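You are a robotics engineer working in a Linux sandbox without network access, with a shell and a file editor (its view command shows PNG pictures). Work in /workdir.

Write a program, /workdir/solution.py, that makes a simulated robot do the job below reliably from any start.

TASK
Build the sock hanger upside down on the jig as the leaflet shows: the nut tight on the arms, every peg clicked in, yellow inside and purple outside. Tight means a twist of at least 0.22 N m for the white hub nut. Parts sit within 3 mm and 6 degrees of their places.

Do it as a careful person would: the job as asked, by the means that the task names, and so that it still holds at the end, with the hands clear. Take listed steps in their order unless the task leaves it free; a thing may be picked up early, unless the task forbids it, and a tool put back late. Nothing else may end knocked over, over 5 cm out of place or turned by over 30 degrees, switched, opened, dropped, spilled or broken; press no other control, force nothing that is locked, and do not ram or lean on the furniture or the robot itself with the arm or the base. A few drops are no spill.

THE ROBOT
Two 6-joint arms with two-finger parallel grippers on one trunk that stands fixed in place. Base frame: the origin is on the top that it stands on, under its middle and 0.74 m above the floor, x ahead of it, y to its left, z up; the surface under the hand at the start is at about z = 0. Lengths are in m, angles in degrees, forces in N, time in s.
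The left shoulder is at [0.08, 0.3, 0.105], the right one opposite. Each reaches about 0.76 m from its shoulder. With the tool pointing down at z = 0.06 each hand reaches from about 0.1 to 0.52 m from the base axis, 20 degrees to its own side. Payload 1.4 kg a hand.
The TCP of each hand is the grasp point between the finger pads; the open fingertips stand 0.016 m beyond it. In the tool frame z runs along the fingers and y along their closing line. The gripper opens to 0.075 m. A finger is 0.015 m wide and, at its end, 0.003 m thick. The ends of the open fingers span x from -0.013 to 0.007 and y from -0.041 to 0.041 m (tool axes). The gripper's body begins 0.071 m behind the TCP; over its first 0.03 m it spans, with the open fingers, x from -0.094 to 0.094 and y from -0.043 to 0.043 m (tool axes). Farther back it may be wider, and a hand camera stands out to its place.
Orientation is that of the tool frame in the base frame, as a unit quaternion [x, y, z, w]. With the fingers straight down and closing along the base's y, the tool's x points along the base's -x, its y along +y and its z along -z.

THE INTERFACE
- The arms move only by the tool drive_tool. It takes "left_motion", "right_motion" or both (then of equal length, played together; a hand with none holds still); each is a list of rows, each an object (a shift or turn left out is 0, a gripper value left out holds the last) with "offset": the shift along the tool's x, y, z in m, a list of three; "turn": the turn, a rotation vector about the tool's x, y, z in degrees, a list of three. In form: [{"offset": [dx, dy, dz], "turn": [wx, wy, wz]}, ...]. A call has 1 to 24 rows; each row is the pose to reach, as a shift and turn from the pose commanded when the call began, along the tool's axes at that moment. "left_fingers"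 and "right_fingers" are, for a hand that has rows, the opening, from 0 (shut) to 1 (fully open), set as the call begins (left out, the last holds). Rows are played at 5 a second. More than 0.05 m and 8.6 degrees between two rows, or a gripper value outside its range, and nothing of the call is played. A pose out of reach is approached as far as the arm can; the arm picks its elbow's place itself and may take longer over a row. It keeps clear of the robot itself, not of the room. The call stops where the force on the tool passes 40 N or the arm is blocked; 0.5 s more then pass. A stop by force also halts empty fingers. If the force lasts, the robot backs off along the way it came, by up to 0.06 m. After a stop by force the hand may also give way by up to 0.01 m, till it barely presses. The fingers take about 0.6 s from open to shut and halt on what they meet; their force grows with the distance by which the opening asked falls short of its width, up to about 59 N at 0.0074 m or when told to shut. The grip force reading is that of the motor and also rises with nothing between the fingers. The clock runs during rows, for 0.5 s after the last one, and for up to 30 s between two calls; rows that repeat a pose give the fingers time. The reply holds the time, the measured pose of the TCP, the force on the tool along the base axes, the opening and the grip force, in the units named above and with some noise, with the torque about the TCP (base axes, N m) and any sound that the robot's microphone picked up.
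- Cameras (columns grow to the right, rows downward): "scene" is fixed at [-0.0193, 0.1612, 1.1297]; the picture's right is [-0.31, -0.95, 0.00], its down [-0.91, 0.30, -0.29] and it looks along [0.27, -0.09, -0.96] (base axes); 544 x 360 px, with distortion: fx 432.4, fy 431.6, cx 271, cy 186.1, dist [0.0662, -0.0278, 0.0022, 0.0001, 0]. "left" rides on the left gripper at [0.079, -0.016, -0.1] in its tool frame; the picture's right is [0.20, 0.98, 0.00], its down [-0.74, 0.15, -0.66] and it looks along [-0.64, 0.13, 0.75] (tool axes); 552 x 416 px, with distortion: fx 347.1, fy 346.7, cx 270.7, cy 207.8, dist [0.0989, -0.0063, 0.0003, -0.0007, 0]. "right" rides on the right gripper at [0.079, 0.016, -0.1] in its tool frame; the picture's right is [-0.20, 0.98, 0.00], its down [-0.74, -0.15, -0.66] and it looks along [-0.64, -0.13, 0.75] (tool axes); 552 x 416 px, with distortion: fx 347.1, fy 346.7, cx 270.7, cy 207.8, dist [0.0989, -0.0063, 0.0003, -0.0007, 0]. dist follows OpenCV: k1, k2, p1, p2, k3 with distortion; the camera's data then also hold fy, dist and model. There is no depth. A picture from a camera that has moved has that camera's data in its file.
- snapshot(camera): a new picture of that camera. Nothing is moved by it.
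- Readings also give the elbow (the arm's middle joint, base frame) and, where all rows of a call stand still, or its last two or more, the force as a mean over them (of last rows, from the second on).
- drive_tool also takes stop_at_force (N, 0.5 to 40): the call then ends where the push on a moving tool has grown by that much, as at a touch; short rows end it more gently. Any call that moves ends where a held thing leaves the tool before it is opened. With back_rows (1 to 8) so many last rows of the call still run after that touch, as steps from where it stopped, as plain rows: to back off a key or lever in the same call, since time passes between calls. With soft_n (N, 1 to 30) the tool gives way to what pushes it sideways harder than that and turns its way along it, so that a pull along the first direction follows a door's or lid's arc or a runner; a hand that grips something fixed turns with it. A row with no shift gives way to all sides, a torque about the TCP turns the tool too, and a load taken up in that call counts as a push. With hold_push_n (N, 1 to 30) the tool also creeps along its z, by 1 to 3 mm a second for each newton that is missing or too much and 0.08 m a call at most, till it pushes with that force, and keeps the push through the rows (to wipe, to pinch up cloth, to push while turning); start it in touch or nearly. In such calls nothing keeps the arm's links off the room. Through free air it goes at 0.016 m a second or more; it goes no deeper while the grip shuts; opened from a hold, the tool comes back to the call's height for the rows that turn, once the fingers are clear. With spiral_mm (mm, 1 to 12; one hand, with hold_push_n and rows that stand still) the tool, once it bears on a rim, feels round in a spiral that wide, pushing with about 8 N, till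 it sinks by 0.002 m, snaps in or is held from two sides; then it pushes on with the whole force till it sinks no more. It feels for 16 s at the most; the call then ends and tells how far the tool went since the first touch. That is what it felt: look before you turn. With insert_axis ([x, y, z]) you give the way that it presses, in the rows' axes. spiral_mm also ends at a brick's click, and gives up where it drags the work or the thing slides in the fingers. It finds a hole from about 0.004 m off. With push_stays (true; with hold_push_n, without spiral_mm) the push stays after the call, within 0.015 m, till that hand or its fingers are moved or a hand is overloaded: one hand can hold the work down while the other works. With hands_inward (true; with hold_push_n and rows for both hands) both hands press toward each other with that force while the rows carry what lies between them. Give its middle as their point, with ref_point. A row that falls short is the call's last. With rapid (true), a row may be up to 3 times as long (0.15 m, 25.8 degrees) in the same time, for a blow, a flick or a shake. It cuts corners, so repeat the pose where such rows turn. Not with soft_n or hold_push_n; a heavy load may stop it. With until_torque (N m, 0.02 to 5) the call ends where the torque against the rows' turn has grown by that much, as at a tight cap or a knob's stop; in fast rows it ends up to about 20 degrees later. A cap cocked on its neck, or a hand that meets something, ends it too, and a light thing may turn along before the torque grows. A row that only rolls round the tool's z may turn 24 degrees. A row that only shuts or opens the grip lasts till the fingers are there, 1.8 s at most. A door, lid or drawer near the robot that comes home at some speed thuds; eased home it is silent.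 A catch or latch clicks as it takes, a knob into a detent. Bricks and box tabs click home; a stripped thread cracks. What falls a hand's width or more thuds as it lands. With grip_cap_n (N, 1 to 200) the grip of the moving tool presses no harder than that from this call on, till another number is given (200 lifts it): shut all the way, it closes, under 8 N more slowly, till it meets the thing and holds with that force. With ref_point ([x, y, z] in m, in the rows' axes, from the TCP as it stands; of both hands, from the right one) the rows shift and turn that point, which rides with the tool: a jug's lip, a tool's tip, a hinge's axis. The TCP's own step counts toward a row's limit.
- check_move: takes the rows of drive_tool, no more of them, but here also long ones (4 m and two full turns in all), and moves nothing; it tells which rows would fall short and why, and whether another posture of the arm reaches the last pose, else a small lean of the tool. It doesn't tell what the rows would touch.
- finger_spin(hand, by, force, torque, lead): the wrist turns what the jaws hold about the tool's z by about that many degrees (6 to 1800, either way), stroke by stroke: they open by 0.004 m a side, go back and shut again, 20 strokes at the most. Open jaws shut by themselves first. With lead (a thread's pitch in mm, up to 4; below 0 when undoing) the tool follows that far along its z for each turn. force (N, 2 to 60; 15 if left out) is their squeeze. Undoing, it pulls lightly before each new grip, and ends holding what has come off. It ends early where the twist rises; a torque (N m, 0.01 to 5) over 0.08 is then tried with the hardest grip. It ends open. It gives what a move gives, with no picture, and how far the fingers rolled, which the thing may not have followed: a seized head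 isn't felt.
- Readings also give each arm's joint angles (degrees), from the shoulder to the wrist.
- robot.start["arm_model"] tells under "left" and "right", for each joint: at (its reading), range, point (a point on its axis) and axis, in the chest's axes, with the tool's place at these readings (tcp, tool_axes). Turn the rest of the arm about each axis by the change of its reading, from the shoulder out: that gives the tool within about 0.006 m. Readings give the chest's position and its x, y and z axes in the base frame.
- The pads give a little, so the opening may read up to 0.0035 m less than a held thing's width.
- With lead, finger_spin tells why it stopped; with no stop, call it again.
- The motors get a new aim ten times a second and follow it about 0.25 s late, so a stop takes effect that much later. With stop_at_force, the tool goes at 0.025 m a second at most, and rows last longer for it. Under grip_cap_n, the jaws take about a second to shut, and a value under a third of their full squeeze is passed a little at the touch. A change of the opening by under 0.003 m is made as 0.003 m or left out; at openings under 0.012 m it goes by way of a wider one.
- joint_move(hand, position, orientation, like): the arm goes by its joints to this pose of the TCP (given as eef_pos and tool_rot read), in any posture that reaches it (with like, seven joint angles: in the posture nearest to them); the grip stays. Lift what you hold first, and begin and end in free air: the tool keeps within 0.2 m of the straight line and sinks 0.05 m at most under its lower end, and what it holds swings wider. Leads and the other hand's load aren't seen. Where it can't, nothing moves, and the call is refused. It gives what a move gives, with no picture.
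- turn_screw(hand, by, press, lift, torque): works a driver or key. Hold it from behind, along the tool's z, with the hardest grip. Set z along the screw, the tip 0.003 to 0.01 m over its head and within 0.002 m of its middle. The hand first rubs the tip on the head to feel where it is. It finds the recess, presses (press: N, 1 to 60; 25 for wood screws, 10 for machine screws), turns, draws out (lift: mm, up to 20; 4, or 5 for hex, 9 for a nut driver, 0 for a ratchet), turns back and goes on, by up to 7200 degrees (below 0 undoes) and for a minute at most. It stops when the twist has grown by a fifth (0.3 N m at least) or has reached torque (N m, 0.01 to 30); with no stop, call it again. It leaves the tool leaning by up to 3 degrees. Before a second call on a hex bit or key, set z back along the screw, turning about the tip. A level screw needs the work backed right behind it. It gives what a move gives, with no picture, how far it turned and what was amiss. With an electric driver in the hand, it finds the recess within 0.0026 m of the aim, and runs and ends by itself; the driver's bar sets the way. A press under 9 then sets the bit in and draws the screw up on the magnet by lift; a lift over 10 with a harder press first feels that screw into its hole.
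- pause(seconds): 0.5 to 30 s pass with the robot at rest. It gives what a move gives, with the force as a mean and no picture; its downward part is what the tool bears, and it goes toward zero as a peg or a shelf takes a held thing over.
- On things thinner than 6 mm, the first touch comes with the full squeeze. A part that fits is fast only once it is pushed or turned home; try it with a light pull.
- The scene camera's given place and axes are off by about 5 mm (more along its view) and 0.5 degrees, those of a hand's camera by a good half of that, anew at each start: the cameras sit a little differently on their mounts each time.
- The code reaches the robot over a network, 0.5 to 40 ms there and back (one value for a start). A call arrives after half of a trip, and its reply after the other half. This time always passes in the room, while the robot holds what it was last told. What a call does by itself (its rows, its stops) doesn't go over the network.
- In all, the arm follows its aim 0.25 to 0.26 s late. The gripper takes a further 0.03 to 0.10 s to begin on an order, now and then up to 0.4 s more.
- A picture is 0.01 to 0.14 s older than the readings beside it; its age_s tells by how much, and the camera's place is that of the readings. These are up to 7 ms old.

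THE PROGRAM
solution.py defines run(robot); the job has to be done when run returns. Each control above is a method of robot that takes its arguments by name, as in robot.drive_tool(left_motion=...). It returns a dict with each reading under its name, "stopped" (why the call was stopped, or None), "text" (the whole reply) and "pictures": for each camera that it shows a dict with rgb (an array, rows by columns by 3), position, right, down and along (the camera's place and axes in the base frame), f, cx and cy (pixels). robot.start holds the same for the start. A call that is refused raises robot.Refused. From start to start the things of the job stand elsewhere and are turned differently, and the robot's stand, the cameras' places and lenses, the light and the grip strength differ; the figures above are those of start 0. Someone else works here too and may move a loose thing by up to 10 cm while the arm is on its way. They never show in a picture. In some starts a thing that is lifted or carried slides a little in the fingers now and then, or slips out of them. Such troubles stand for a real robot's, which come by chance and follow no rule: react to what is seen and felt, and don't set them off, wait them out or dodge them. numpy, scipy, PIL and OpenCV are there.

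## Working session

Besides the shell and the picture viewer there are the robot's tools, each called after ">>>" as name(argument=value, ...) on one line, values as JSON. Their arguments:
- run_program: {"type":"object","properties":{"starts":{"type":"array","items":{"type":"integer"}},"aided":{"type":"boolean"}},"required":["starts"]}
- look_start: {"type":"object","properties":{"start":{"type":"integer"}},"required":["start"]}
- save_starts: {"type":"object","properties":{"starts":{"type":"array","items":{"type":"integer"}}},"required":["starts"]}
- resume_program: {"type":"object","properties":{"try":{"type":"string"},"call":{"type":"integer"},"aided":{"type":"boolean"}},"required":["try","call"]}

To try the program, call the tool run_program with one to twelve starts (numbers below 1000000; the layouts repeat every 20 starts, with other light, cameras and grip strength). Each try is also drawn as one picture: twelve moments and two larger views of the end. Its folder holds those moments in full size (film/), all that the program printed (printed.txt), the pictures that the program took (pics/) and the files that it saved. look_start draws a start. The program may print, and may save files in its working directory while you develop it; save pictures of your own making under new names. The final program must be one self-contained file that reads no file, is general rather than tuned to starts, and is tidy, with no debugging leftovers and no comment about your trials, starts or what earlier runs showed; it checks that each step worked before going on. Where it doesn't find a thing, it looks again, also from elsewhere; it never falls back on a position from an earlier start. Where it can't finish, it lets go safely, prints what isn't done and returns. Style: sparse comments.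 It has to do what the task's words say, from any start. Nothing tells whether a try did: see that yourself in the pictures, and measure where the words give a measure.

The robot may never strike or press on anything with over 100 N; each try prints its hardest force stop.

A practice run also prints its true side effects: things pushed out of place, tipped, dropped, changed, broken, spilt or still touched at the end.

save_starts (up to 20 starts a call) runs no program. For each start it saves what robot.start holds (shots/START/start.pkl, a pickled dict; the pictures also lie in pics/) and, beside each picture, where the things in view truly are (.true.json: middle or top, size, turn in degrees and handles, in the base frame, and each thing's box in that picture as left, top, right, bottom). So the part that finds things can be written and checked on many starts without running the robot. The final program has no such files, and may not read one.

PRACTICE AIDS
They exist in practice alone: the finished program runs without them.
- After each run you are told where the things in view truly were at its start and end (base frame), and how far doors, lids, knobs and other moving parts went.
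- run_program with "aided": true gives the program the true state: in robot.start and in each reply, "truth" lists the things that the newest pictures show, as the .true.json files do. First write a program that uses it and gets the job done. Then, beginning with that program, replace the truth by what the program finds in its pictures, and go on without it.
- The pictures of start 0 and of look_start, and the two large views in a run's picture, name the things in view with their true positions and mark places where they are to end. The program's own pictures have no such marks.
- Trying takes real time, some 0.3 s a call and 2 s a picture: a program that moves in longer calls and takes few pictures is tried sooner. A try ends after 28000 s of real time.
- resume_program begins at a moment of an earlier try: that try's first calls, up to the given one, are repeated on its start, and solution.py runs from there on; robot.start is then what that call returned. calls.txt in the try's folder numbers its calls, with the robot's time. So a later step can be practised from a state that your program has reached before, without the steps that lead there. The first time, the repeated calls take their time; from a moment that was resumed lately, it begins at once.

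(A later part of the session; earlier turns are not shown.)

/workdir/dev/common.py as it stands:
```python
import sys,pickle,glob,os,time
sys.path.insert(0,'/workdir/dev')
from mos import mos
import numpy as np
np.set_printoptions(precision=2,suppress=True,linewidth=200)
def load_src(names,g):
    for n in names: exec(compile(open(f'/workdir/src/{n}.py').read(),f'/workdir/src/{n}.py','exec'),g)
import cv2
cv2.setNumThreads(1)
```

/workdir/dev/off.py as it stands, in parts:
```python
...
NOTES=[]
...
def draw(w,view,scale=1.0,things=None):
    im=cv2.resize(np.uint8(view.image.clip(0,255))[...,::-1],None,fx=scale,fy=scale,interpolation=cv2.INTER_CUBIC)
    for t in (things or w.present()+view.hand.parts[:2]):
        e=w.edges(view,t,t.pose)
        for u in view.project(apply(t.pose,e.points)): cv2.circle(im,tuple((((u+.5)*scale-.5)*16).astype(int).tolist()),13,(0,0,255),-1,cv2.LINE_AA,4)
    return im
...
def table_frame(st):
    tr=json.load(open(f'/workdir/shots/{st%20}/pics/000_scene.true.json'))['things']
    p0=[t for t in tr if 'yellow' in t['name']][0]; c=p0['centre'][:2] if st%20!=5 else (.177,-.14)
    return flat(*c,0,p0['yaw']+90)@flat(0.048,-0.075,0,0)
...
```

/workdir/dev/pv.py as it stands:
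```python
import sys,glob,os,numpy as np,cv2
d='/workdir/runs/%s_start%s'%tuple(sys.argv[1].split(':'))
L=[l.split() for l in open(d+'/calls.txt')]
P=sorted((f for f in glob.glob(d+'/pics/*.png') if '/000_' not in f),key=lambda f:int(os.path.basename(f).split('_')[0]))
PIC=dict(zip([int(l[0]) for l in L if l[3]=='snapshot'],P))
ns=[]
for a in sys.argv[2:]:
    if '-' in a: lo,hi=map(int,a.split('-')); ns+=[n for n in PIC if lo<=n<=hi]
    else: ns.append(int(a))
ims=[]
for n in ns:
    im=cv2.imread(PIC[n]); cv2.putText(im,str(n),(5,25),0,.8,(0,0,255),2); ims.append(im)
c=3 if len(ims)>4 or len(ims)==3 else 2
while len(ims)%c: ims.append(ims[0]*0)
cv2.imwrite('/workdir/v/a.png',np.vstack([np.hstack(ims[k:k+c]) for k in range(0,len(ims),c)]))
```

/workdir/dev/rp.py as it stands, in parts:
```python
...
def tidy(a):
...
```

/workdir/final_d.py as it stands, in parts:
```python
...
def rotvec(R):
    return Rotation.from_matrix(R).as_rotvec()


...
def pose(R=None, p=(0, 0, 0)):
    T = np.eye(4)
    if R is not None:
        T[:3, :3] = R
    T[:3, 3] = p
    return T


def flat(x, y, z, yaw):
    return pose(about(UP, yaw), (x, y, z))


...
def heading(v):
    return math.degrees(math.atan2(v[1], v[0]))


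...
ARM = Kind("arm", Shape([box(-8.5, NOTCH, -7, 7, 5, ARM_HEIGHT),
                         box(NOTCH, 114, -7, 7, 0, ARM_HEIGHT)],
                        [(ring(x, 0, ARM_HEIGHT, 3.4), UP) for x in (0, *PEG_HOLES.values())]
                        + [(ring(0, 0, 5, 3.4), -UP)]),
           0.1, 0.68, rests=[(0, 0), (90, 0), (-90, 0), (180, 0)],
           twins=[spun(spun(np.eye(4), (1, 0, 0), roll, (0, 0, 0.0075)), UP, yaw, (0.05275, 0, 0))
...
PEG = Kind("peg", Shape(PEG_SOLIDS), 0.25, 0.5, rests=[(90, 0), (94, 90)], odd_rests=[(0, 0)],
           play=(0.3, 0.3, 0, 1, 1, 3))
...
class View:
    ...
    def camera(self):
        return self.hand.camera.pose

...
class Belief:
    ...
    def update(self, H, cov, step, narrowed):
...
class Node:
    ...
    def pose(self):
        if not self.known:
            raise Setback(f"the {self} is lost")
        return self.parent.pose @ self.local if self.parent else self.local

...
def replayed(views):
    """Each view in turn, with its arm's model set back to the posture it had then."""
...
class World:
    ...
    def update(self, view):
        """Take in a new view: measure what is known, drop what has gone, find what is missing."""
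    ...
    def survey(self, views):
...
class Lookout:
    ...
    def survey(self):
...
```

```bash
cd /workdir/dev && python3 tl.py 052:190 100 420; python3 pv.py 052:190 169-201; cat ../runs/052_start190/printed.txt | head -20; tail -2 ../runs/052_start190/calls.txt
```

```text
 J [101 r 374,-171,150] 3.8 J [104 r 370,-127,159] 2.9 J [107 r 331,-84,133] 4.9 J [110 r 375,-142,154] 3.7 J [113 r 551,-240,189] 1.0 4.4 J [117 r 576,-276,94] 2.8 2.7 [120 r 580,-267,82] 1.7 2.7 1.2 1.5 1.3 [126 r 586,-264,77] 7.0 1.5 J [130 r 108,-33,83] 1.3 [132 r 107,-32,75] 2.9 0.9 1.2 1.7 [137 r 109,-45,95] 5.8 J 4.2 J [142 l 163,12,185] 1.1 2.6 J [146 l 138,38,68] 2.9 [148 l 140,27,64] 1.6 2.8 1.1 1.5 1.4 [154 l 140,12,63] 9.5 1.1 J [158 l 199,468,84] 1.2 [160 l 200,467,76] 2.8 1.2 0.9 1.8 [165 l 213,456,96] 1.1 2.8 J [169 l 208,458,134] 5.1 J [172 l 192,476,140] 2.6 J [175 l 149,478,131] 1.1 4.2 J [179 l 160,505,78] 2.8 [181 l 163,501,67] 1.6 2.7 1.1 1.6 1.3 [187 l 168,496,61] 8.0 1.1 J [191 l 411,182,174] 1.2 [193 l 410,180,165] 2.8 2.8 1.9 2.6 [198 l 415,180,161] 1.0 1.0 [201 l 412,182,166] 2.9 1.9 2.5 [205 l 417,179,161] 1.0 1.2 [208 l 410,182,165] 2.9 2.8 2.7 2.8 1.7 2.5 [215 l 414,181,161] 1.0 1.0 [218 l 415,181,168] 2.8 2.0 2.5 [222 l 419,178,161] 1.0 1.2 [225 l 411,179,166] 2.8 2.8 2.7 2.7 2.0 2.5 [232 l 414,179,162] 1.0 0.9 [235 l 415,184,167] 2.9 2.8 1.9 2.6 [240 l 417,182,161] 1.1 0.9 [243 l 413,180,167] 2.9 2.7 1.8 2.5 [248 l 419,176,161] 1.0 1.2 [251 l 413,184,167] 2.8 2.0 2.5 [255 l 416,182,161] 1.0 1.2 0.9 J [260 l 412,181,172] 1.3 [262 l 411,181,166] 2.9 2.7 2.8 2.7 1.9 2.6 [269 l 417,179,162] 1.1 1.1 [272 l 413,180,166] 2.8 2.7 2.8 2.7 2.0 2.5 [279 l 416,180,162] 1.1 1.1 [282 l 410,182,166] 2.9 2.0 2.5 [286 l 415,180,162] 1.1 0.9 [289 l 415,181,168] 2.8 2.0 2.5 [293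 l 417,180,162] 1.1 0.9 [296 l 410,179,167] 2.8 2.8 2.7 2.7 2.0 2.5 [303 l 416,179,161] 1.0 1.1 [306 l 414,185,166] 2.9 2.8 2.7 1.9 2.7 [312 l 417,180,162] 1.1 1.1 [315 l 414,179,167] 2.8 2.7 2.8 2.7 2.0 2.5 [322 l 418,178,162] 1.1 1.1 [325 l 413,183,166] 2.8 2.8 2.7 2.0 2.5 [331 l 416,181,162] 1.1 1.1 7.0 J [336 l 209,419,59] 1.3 [338 l 209,420,52] 2.8 1.0 1.1 1.8 [343 l 203,429,74] 1.1 J 0.9 1.4 J [349 l 210,420,127] 1.1 1.7 J [353 l 197,429,75] 2.8 [355 l 203,425,65] 1.7 2.7 1.1 1.6 1.3 [361 l 210,421,59] 8.3 1.4 J [365 l 412,182,173] 1.3 [367 l 412,182,164] 2.8 2.8 2.7 2.9 1.8 2.5 [374 l 418,181,161] 1.0 1.2 [377 l 413,182,166] 2.9 1.9 2.5 [381 l 417,180,161] 1.0 1.0 [384 l 412,184,166] 3.0 2.7 2.8 2.7 1.9 2.6 [391 l 415,181,161] 1.1 0.9 [394 l 415,179,166] 2.9 1.7 2.6 [398 l 418,179,161] 1.1 1.1 [401 l 412,181,166] 2.9 1.7 2.6 [405 l 416,179,161] 1.1 0.9 [408 l 416,185,168] 3.0 2.8 2.7 2.8 1.9 2.5 [415 l 419,181,161] 1.0 1.2 [418 l 414,178,167] 2.9 1.9
Stopped: the hub does not go in.
Not done: 1 x hub not mounted, 1 x nut not mounted, 6 x arm not mounted, 6 x yellow peg not mounted, 6 x purple peg not mounted, 1 x nut not tight.
923 1423.4 s drive_tool
924 1424.1 s joint_move
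```

View /workdir/v/a.png

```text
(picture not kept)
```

```bash
cd /workdir/dev && cat off.py | head -120; ls ../runs/052_start190; cat ../runs/052_start190/*.json 2>/dev/null | head -c 600
```

```text
# offline helpers on the real sources
from common import *
import json
NOTES=[]
def note(*a): NOTES.append(a)
DEV={}
load_src([n for n in 'kin shape models vision world motion plan look task'.split() if os.path.exists(f'/workdir/src/{n}.py')],globals())
def draw(w,view,scale=1.0,things=None):
    im=cv2.resize(np.uint8(view.image.clip(0,255))[...,::-1],None,fx=scale,fy=scale,interpolation=cv2.INTER_CUBIC)
    for t in (things or w.present()+view.hand.parts[:2]):
        e=w.edges(view,t,t.pose)
        for u in view.project(apply(t.pose,e.points)): cv2.circle(im,tuple((((u+.5)*scale-.5)*16).astype(int).tolist()),13,(0,0,255),-1,cv2.LINE_AA,4)
    return im
def truths(L):
    tr={}
    for e in L:
        for t in (e.get('truth') or e['r'].get('truth') or []): tr[(t['name'],tuple(t['centre']))]=t
    return list(tr.values())
def load_views(path,tags=None):
    L=pickle.load(open(path,'rb')); b=Belief(); H={h:Linkage(b,h) for h in SIDE}; w=World(b); H['left'].other,H['right'].other=H['right'],H['left']; views=[]; NOTES.clear()
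    for e in L:
        for h in H: H[h].read(e['r'])
        if e['kind']=='start': views+=[View(e['r']['pictures'][h],H[h]) for h in H]
        if e['kind']=='snap' and (not tags or e['tag'] in tags): views.append(View(e['pic'],H[e['h']]))
    views.sort(key=lambda v:v.hand.side); return L,H,w,views
def table_frame(st):
    tr=json.load(open(f'/workdir/shots/{st%20}/pics/000_scene.true.json'))['things']
    p0=[t for t in tr if 'yellow' in t['name']][0]; c=p0['centre'][:2] if st%20!=5 else (.177,-.14)
    return flat(*c,0,p0['yaw']+90)@flat(0.048,-0.075,0,0)
def shownotes(views,start=0,skip=()):
    last=None
    for n in NOTES[start:]:
        if n[0] in('fit','found') and str(n[2])[-3:] not in skip:
            if n[1] is not last: print('\n',views.index(n[1]),end=': '); last=n[1]
            print(f"{str(n[2])[:3]} {n[3].score*100:.0f} r{n[5]:.0f} x{n[6]:.0f}" if n[0]=='fit' else 'NEW',end='|')
    print()
def rundir(a):
    a=str(a)
    return sorted(glob.glob(f'/workdir/runs/*{a.split(":")[0]}_start{a.split(":")[1]}' if ':' in a else f'/workdir/runs/*_start{a}'))[-1]
def loadlog(a): return pickle.load(open(rundir(a)+'/log.pkl','rb'))
class FakeRobot:
    Refused=KeyError
    def __init__(s,r): s.start=r
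def unpack(p): return dict(p,rgb=cv2.imdecode(p['rgb'],1))
def restore(L,k):
    """world, hand and view as they were after snapshot k"""
    e=L[k]; side=e['kw']['camera']; r=next(x['r'] for x in L[k::-1] if 'r' in x and 'clock' in x['r'] and side+'_eef_pos' in x['r'])
    w=World(Belief()); H=[Hand(FakeRobot(r),w,s) for s in SIDE]; H[0].other,H[1].other=H[1],H[0]; h=H[side=='right']; st=e.get('state')
    if st:
        w.belief.cov*=1e-4
        if 'hands' in st:
            for g,(er,pl,cl) in zip(H,st['hands']): g.errors=er.copy(); g.parent.local=pl; g.camera.local=cl; g.correct(np.zeros(24))
        h.parent.local=st['tool']@inv(h.local); h.camera.local=inv(st['tool'])@st['cam']
        for i,T in st['things'].items(): w.things[i].put(T,spread(.5,.5,.5,.5,.5,.5))
        if h.posture.opening>.005 and r[side+'_grip_force']>3: h.load=min((p for p in w.parts if p.known),key=lambda p:np.linalg.norm(p.centre-h.pose[:3,3])); h.load.hand_to(h)
    return w,h,View(unpack(e['r']['pictures'][side]),h)
def synth(st):
    """world of a layout from the truth and the offline survey"""
    D=pickle.load(open(f'/workdir/worlds/{st}.pkl','rb')); r=pickle.load(open(f'/workdir/shots/{st}/start.pkl','rb'))
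    w=World(Belief()); H=[Hand(FakeRobot(r),w,s) for s in SIDE]; H[0].other,H[1].other=H[1],H[0]; B=table_frame(st)
    for k,T in D['things'].items(): w.things[k].put(T,spread(.5,.5,.5,.5,.5,.5))
    w.block.lay(B@flat(.17,.07,0,-90),1,1)
    tr=json.load(open(f'/workdir/shots/{st}/pics/000_scene.true.json'))['things']+D['truth']; A={}
    for t in tr:
        if t['name']=='hanger arm': A.setdefault((t['yaw'],round(t['centre'][0]*4),round(t['centre'][1]*4)),t)
        if 'nut' in t['name']: w.nut.lay(flat(*t['centre'][:2],0,0),1,1)
    for t in A.values():
        m=[a for a in w.arms if not a.known]
        if m and all(np.linalg.norm(a.centre-t['centre'])>.03 and abs(wrap(heading(a.pose[:3,0])-t['yaw']))>1.5 for a in w.arms if a.known): m[0].lay(flat(*t['centre'][:2],0,t['yaw'])@ARM.rests[0],1,1)
    t=[t for t in tr if t['name']=='hanger hub'][0]
    if not w.hub.known or st==13:
        R=HUB.rests[0 if t['centre'][2]<.035 else 2]; w.hub.lay(flat(*t['centre'][:2],0,t['yaw'])@R,1,1)
    return w,H
def topmap(w,s=700,extra=()):
    im=np.full((int(1.0*s),int(1.3*s),3),255,np.uint8); px=lambda p:np.int32(np.stack([(.75-p[...,1])*s,(.92-p[...,0])*s],-1))
    for y in (-.3,.3):
        for r in (.042,.4,.5,.6,.7): cv2.circle(im,px(np.array([.06,y])).tolist(),int(r*s),(200,200,200),1)
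    for sh,T in [(t.kind.shape,t.pose) for t in w.present()]+list(extra):
        for so in sh.solids: cv2.polylines(im,[cv2.convexHull(px(apply(T,so.reshape(-1,3))))],True,(0,0,0),1)
    return im
def builder(L,k):
    """the Builder as dumped after call k"""
    import zlib; src=open('/workdir/dev/rec.py').read(); g=dict(globals(),zlib=zlib); exec(src[src.index('def undump'):src.index('RESUME = ')],g)
    r=next(x['r'] for x in L[k::-1] if 'r' in x and 'left_eef_pos' in x['r']); b=Builder(FakeRobot(r)); g['undump'](b,L[k]['dump']); return b
def scatter(panels,bad,size=520):
    ims=[]
    for name,x,y in panels:
        im=np.full((size,size,3),255,np.uint8); f=lambda v,a:20+(v-a.min())/(np.ptp(a)+1e-9)*(size-40)
        for u,v,b in zip(f(x,x),size-f(y,y),bad): cv2.circle(im,(int(u),int(v)),3,(0,0,255) if b else (0,160,0),-1)
        cv2.putText(im,f'{name} x {x.min():.0f}..{x.max():.0f} y {y.min():.0f}..{y.max():.0f}',(5,14),0,.5,(0,0,0),1); cv2.rectangle(im,(0,0),(size-1,size-1),0,1); ims.append(im)
    cv2.imwrite('/workdir/v/a.png',np.hstack(ims))
calls.txt
film
film.png
pics
printed.txt
solution.py
```

```bash
cd /workdir/dev && python3 tl.py 052:190 420 924 | grep -o '\[[^]]*\]' | tr -d '\n' | cut -c1-4000; python3 pv.py 052:190 343 349 353 361 365 374
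```

```text
[422 l 417,178,160][425 l 414,183,166][430 l 418,181,161][435 l 413,183,171][437 l 412,181,166][443 l 420,180,161][446 l 415,182,164][450 l 418,180,160][453 l 415,182,165][457 l 416,182,161][460 l 416,181,164][464 l 420,179,161][467 l 412,180,163][472 l 417,178,161][475 l 415,181,165][479 l 419,181,161][482 l 413,178,165][487 l 418,178,161][490 l 415,183,165][496 l 417,183,161][502 l 184,540,59][504 l 183,542,54][509 l 170,537,75][513 l 173,534,173][517 l 174,544,81][519 l 178,543,67][525 l 186,542,63][529 l 409,179,174][531 l 410,181,164][536 l 414,179,162][539 l 411,181,168][546 l 415,179,163][549 l 410,181,167][554 l 411,179,163][557 l 415,182,169][564 l 416,179,162][567 l 410,179,165][573 l 413,178,162][576 l 413,184,168][582 l 416,181,162][585 l 413,180,167][589 l 417,176,162][592 l 411,183,166][599 l 412,181,162][604 l 411,181,175][606 l 410,181,166][612 l 415,178,162][615 l 412,180,167][621 l 414,179,162][624 l 409,179,167][629 l 413,180,162][632 l 414,182,168][637 l 418,178,162][640 l 410,177,166][645 l 413,178,163][648 l 413,182,168][653 l 415,181,163][656 l 413,178,167][660 l 416,178,163][663 l 411,183,166][667 l 414,182,162][673 l 60,464,60][675 l 62,464,54][680 l 47,468,78][684 l 54,450,123][688 l 41,453,72][690 l 49,457,63][696 l 61,461,60][700 l 415,182,171][702 l 413,182,162][707 l 413,183,160][710 l 414,184,165][714 l 414,184,160][717 l 413,185,165][721 l 413,185,160][724 l 415,180,164][728 l 415,183,160][731 l 412,182,164][737 l 410,183,160][740 l 416,184,166][746 l 415,183,160][749 l 413,180,166][754 l 414,182,160][757 l 416,185,167][764 l 415,185,160][769 l 414,183,173][771 l 414,183,162][777 l 414,184,160][780 l 415,183,167][787 l 413,183,160][790 l 411,186,165][797 l 412,184,160][800 l 415,181,165][804 l 415,181,160][807 l 413,182,163][811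 l 412,184,160][814 l 416,186,165][820 l 416,183,160][823 l 414,181,166][827 l 413,181,160][830 l 416,187,165][834 l 414,185,160][839 l 414,183,172][841 l 412,183,163][848 l 414,183,160][851 l 414,183,166][858 l 413,183,160][861 l 413,186,166][868 l 413,184,160][871 l 415,181,167][878 l 416,182,160][881 l 411,183,166][885 l 412,181,160][888 l 416,186,167][892 l 416,184,160][895 l 414,181,164][900 l 414,182,160][903 l 415,186,166][910 l 414,185,160][915 l 453,219,132][917 l 452,219,125][922 l 438,232,144]
```

View /workdir/v/a.png

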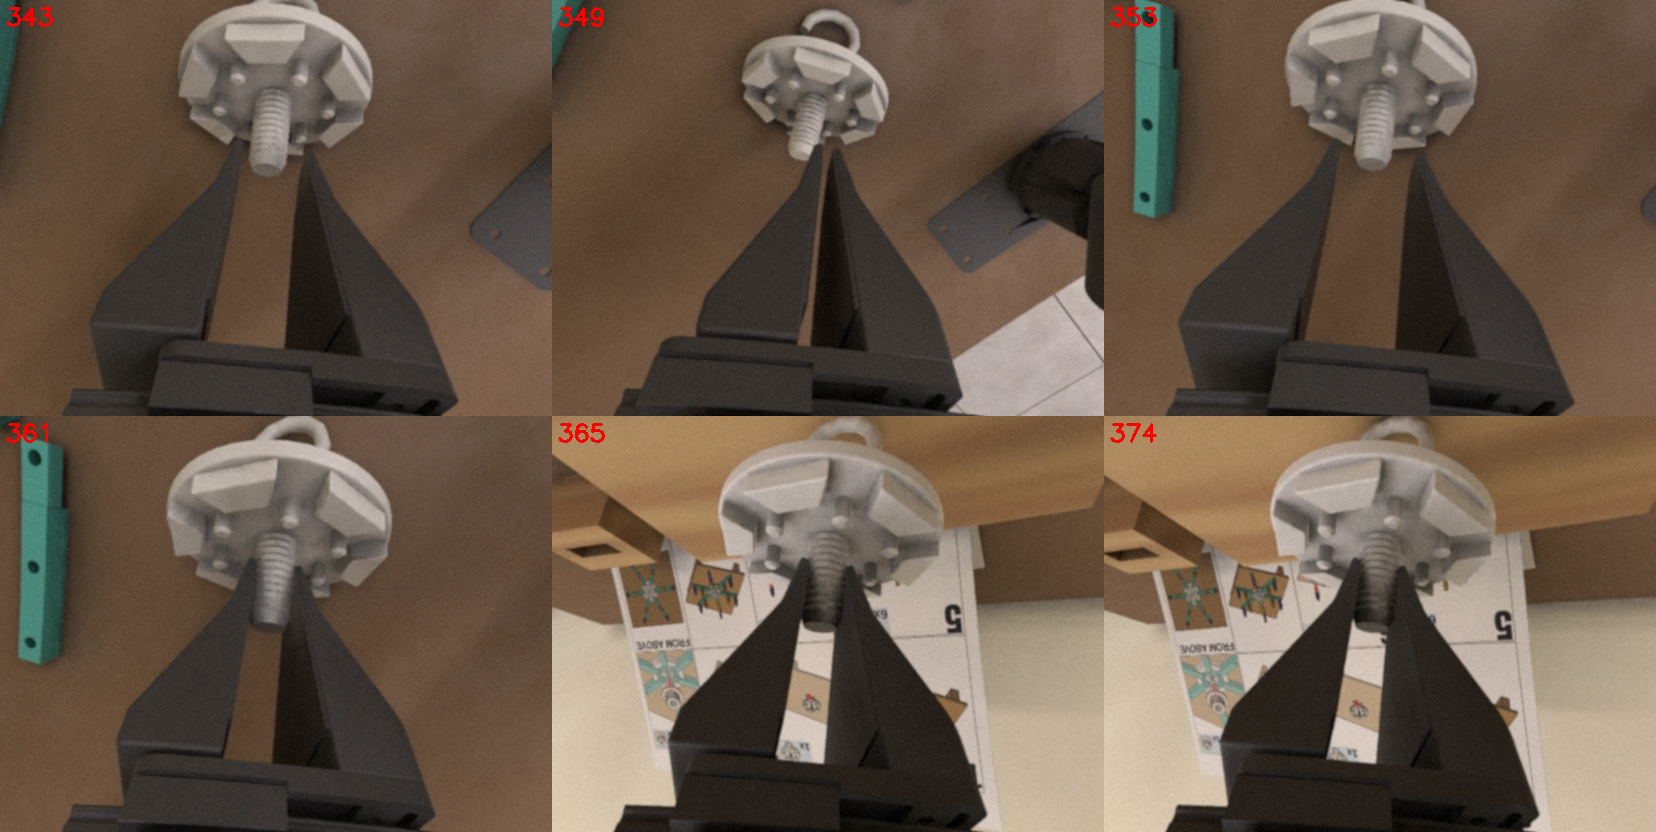

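```bash
cd /workdir/dev && cat > r19.py <<'E'
from rp import *
import time
st=sys.argv[1]
w,H,PIC,view=tidy(st); ns=sorted(PIC)
J=table_frame(int(st.split(':')[1]))@flat(.065,.315,0,-90); B=table_frame(int(st.split(':')[1]))@flat(.17,.07,0,-90)
print('true jig',J[:3,3],heading(J[:3,0]),'block',B[:3,3])
views=[view(n,.075 if n<=0 else .004) for n in ns[:24]]
views=sorted(views,key=lambda v:v.hand.side)
w.survey(views)
def rep(n): print(n,'jig',w.jig.pose[:3,3],round(heading(w.jig.pose[:3,0]),1),w.jig.pose[2,:2],'block',w.block.known and w.block.pose[:3,3],[ (round(x[3].score,2),round(x[4],2),round(x[5]),round(x[6])) for x in NOTES if x[0]=='fit' and x[2] is w.jig]); NOTES.clear()
print([(views.index(x[1]),str(x[2])) for x in NOTES if x[0]=='found'])
rep(0)
for n in ns[24:]:
    if n>120: break
    w.update(view(n,.004)); rep(n)
E
time python3 r19.py 052:190
```

```text
true jig [0.39 0.15 0.  ] -89.99999999990999 block [ 0.495 -0.095  0.   ]
[(0, 'arm'), (1, 'arm'), (1, 'arm'), (1, 'arm'), (6, 'arm'), (11, 'arm'), (13, 'block'), (14, 'jig'), (0, 'arm'), (1, 'arm'), (1, 'arm'), (3, 'nut'), (6, 'arm'), (8, 'arm'), (11, 'arm'), (13, 'hub')]
0 jig [ 0.392  0.148 -0.   ] 89.7 [0. 0.] block [ 0.495 -0.097 -0.   ] [(np.float64(0.94), 0.39, 60, 35), (np.float64(0.18), 0.39, 60, 1), (np.float64(0.31), 0.36, 60, 17), (np.float64(0.75), 0.37, 60, 6), (np.float64(0.85), 0.63, 60, 5), (np.float64(0.94), 0.77, 5, 19), (np.float64(0.95), 0.36, 5, 13), (np.float64(0.95), 0.64, 20, 2), (np.float64(0.94), 0.78, 5, 6), (np.float64(0.95), 0.37, 5, 1), (np.float64(0.95), 0.64, 19, 2), (np.float64(0.94), 0.77, 5, 2), (np.float64(0.96), 0.37, 5, 2)]
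81 jig [ 0.392  0.148 -0.   ] 89.7 [0. 0.] block [ 0.495 -0.097 -0.   ] []
84 jig [ 0.392  0.148 -0.   ] 89.7 [0. 0.] block [ 0.495 -0.097 -0.   ] []
87 jig [ 0.392  0.148 -0.   ] 89.7 [0. 0.] block [ 0.495 -0.097 -0.   ] [(np.float64(0.49), 0.39, 10, 47), (np.float64(0.39), 0.39, 9, 23)]
90 jig [ 0.392  0.148 -0.   ] 89.7 [0. 0.] block [ 0.495 -0.097 -0.   ] []
93 jig [ 0.392  0.148 -0.   ] 89.7 [0. 0.] block [ 0.495 -0.097 -0.   ] []
98 jig [ 0.392  0.148 -0.   ] 89.7 [0. 0.] block [ 0.495 -0.097 -0.   ] []
101 jig [ 0.392  0.148 -0.   ] 89.8 [0. 0.] block [ 0.495 -0.097 -0.   ] [(np.float64(0.96), 0.52, 4, 4)]
104 jig [ 0.392  0.149 -0.   ] 89.7 [0. 0.] block [ 0.495 -0.097 -0.   ] [(np.float64(0.91), 0.41, 4, 1)]
107 jig [ 0.392  0.148 -0.   ] 89.8 [0. 0.] block [ 0.495 -0.097 -0.   ] []
110 jig [ 0.392  0.149 -0.   ] 89.8 [0. 0.] block [ 0.495 -0.097 -0.   ] []
113 jig [ 0.392  0.149 -0.   ] 89.8 [0. 0.] block [ 0.496 -0.097 -0.   ] []
117 jig [ 0.392  0.149 -0.   ] 89.8 [0. 0.] block [ 0.496 -0.097 -0.   ] []
120 jig [ 0.392  0.149 -0.   ] 89.8 [0. 0.] block [ 0.496 -0.097 -0.   ] []
real	0m46.251s
user	0m47.241s
sys	0m0.200s
```

View /workdir/runs/052_start190/film.png

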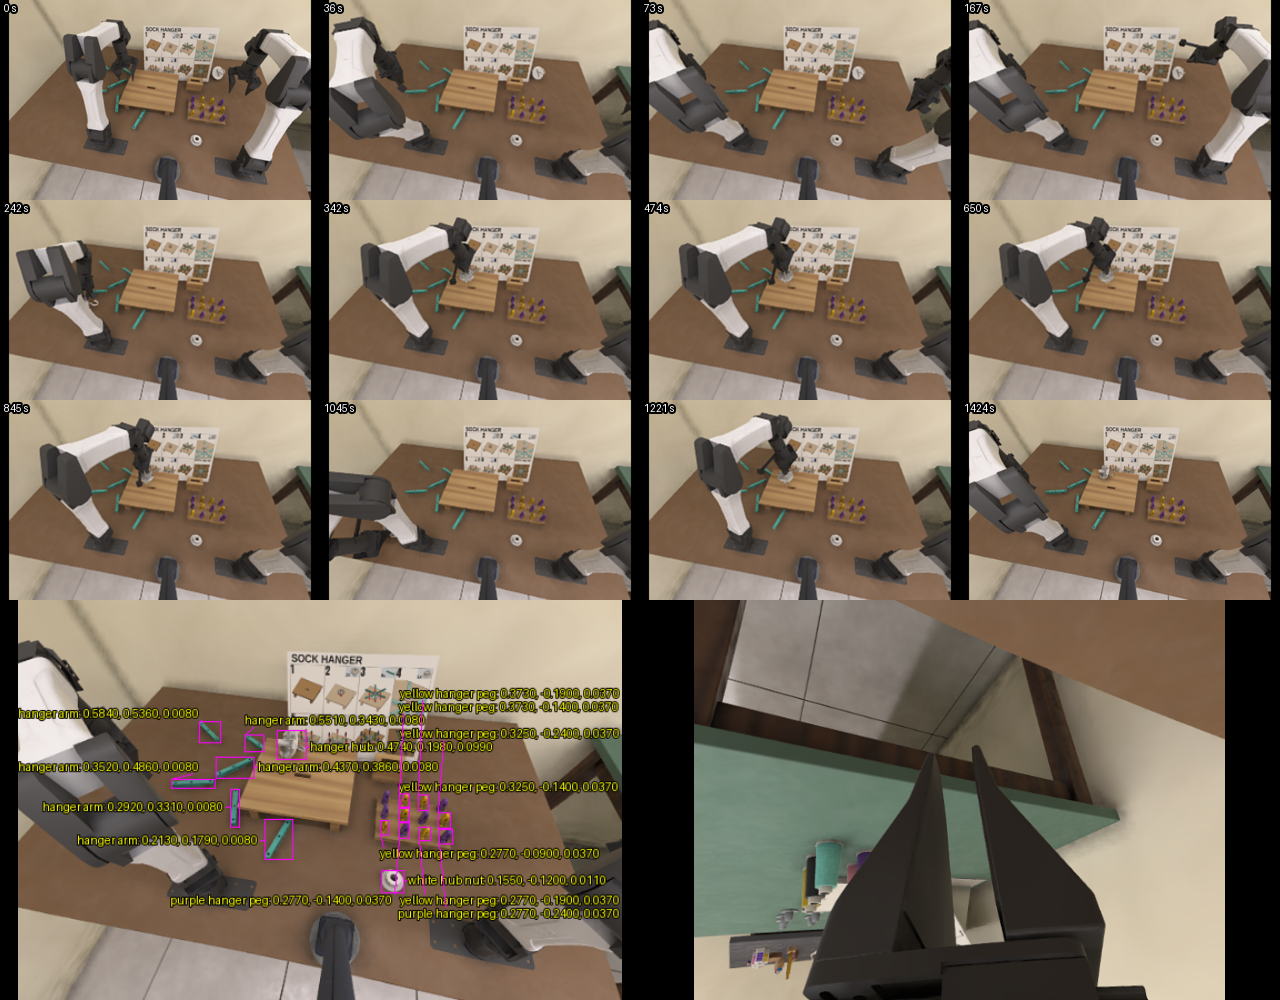

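```bash
cd /workdir/dev && cat > r20.py <<'E'
from rp import *
st=sys.argv[1]
w,H,PIC,view=tidy(st); ns=sorted(PIC)
views=[view(n,.075 if n<=0 else .004) for n in ns[:24]]
views=sorted(views,key=lambda v:v.hand.side)
d0=w.digest
def dig(v,wanted):
    NOTES.clear(); d0(v,wanted); print('--- digest'); 
    last=None
    for n in NOTES:
        if n[0] in('fit','found') and n[1].hand is H[0] and n[2].kind is not PEG:
            if n[1] is not last: print('\n',views.index(n[1]),end=': '); last=n[1]
            nm=str(n[2])[:3]+(str(w.arms.index(n[2])) if n[2].kind is ARM else '')
            print(f"{nm} {n[3].score*100:.0f} r{n[5]:.0f} x{n[6]:.0f}" if n[0]=='fit' else 'NEW',end='|')
    print(); print(H[0].errors[0],H[0].parent.local[:3,3],np.degrees(rotvec(H[0].parent.local[:3,:3])),H[0].camera.local[:3,3])
w.digest=dig
w.survey(views)
ims=[]
for v in replayed([views[k] for k in (0,2,3)]): ims.append(draw(w,v))
for n in ns[24:]:
    if n>100: break
    NOTES.clear(); v=view(n,.004); w.update(v); print(n,[(str(x[2])[:3],round(x[3].score*100),round(x[5]),round(x[6])) for x in NOTES if x[0]=='fit' and x[2].kind is not PEG],H[0].errors[0])
    if n in (87,): ims.append(draw(w,v))
for n in (191,365): ims.append(draw(w,view(n,.014)))
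mos(ims,'/workdir/v/a.png',3)
E
time python3 r20.py 052:190
```

```text
--- digest

 0: fin 66 r35 x5|fin 62 r22 x2|arm5 76 r60 x5|NEW|
 1: arm5 63 r11 x30|arm5 63 r11 x30|arm4 88 r60 x27|NEW|arm3 91 r60 x12|NEW|arm2 87 r60 x4|NEW|
 2: arm5 4 r11 x20|arm5 4 r11 x20|blo 45 r60 x7|blo 51 r60 x2|jig 94 r60 x35|jig 18 r60 x1|blo 50 r60 x4|
 3: blo 35 r60 x4|blo 52 r60 x2|blo 36 r60 x1|blo 34 r60 x43|
 4: blo 30 r60 x11|jig 31 r60 x17|
 5: arm3 0 r12 x0|arm3 0 r12 x0|blo 38 r60 x14|jig 75 r60 x6|
 6: arm3 0 r12 x0|arm4 20 r11 x35|arm3 0 r12 x0|arm4 20 r11 x35|arm1 70 r60 x7|NEW|blo 32 r60 x1|
 7: arm5 77 r12 x29|
 8: arm1 0 r11 x0|arm2 7 r6 x1|arm3 87 r7 x43|arm4 78 r7 x24|arm5 12 r5 x1|arm1 0 r8 x0|arm2 13 r4 x0|arm3 87 r6 x27|arm5 11 r5 x1|
 9: arm1 0 r11 x0|arm2 59 r5 x28|arm3 63 r4 x92|arm4 57 r5 x52|arm5 11 r6 x0|arm1 0 r9 x0|arm3 69 r7 x22|arm4 62 r7 x8|arm5 10 r6 x6|
 10: arm3 51 r7 x6|arm3 51 r7 x6|
 11: arm3 74 r6 x34|arm4 28 r6 x0|arm3 81 r7 x32|arm4 28 r6 x0|arm0 87 r60 x14|NEW|blo 39 r60 x1|blo 23 r60 x3|
[-1.962  0.026  0.211  2.736  0.086  6.899] [0.003 0.009 0.006] [-0.026 -1.524  0.001] [ 0.073 -0.016 -0.099]
--- digest

 0: fin 66 r36 x1|fin 62 r22 x0|arm5 78 r60 x4|NEW|
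 1: arm5 64 r11 x31|arm5 64 r11 x31|arm4 92 r60 x8|NEW|arm3 87 r60 x1|NEW|hub 22 r60 x4|
 2: arm5 3 r10 x13|lea 23 r24 x2|arm5 3 r10 x13|lea 23 r24 x2|hub 22 r60 x32|
 3: nut 75 r60 x7|NEW|
 4: nut 13 r7 x1|nut 13 r7 x1|
 6: arm4 19 r10 x33|arm4 19 r10 x33|arm2 70 r60 x6|NEW|
 7: arm5 76 r10 x23|hub 18 r60 x11|
 8: arm2 0 r11 x0|arm3 19 r6 x3|arm4 79 r7 x14|arm5 11 r5 x1|arm2 0 r8 x0|arm3 12 r3 x3|arm5 11 r5 x1|arm1 84 r60 x2|NEW|
 9: arm1 62 r5 x68|arm2 0 r11 x0|arm3 58 r5 x28|arm4 54 r4 x81|arm5 11 r6 x4|arm1 69 r7 x38|arm2 0 r9 x0|arm4 63 r7 x13|arm5 10 r6 x2|
 10: arm1 52 r11 x8|arm1 52 r11 x8|
 11: arm1 81 r8 x34|arm1 81 r9 x27|arm0 86 r60 x9|NEW|
[-2.989  0.39   0.073  2.407  0.327  7.911] [0.004 0.013 0.009] [-0.149 -1.111  0.003] [ 0.073 -0.017 -0.099]
--- digest

 0: fin 65 r36 x3|fin 63 r22 x0|arm2 77 r48 x47|arm4 95 r47 x18|arm5 61 r22 x15|arm2 78 r26 x74|arm5 61 r22 x15|
 1: arm3 67 r20 x12|arm4 92 r10 x11|arm5 52 r14 x14|arm3 67 r15 x4|arm5 52 r14 x14|
 2: blo 22 r18 x9|lea 25 r19 x3|blo 22 r18 x9|lea 25 r19 x3|
 3: blo 53 r16 x4|blo 53 r16 x4|
 6: arm0 63 r25 x7|arm4 92 r10 x10|
 8: arm1 93 r20 x2|arm2 82 r17 x56|arm3 53 r13 x6|arm4 94 r5 x4|arm5 86 r15 x38|arm2 77 r18 x56|arm3 51 r13 x5|arm5 87 r16 x34|
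 9: arm1 97 r6 x3|arm4 93 r4 x1|arm5 51 r18 x10|arm5 51 r18 x10|
 11: arm1 81 r5 x6|arm2 0 r13 x0|arm2 0 r13 x0|
[-4.643  0.942  0.108  1.124 -2.552  3.865] [-0.004  0.017  0.014] [-0.42   0.027  0.006] [ 0.072 -0.016 -0.098]
81 [('arm', 83, 7, 10)] [-4.556  0.724  0.049  1.304 -2.397  4.115]
84 [('arm', 97, 5, 11), ('arm', 76, 15, 7), ('arm', 94, 4, 1), ('arm', 89, 17, 35), ('arm', 90, 18, 33)] [-5.104  0.864 -0.013  1.303 -2.476  3.985]
87 [('jig', 49, 10, 47), ('arm', 91, 19, 6), ('arm', 96, 5, 1), ('arm', 74, 4, 20), ('arm', 88, 14, 29), ('jig', 40, 9, 25)] [-5.529  0.785  0.183  1.132 -2.499  3.904]
90 [('arm', 93, 5, 3)] [-5.505  0.784  0.194  1.063 -2.478  4.037]
93 [('arm', 93, 5, 8)] [-5.541  0.726  0.24   1.019 -2.441  4.076]
98 [('blo', 86, 7, 14), ('hub', 71, 4, 1), ('tra', 97, 5, 1)] [-5.541  0.726  0.24   1.019 -2.441  4.076]
real	0m39.909s
user	0m40.352s
sys	0m0.132s
```

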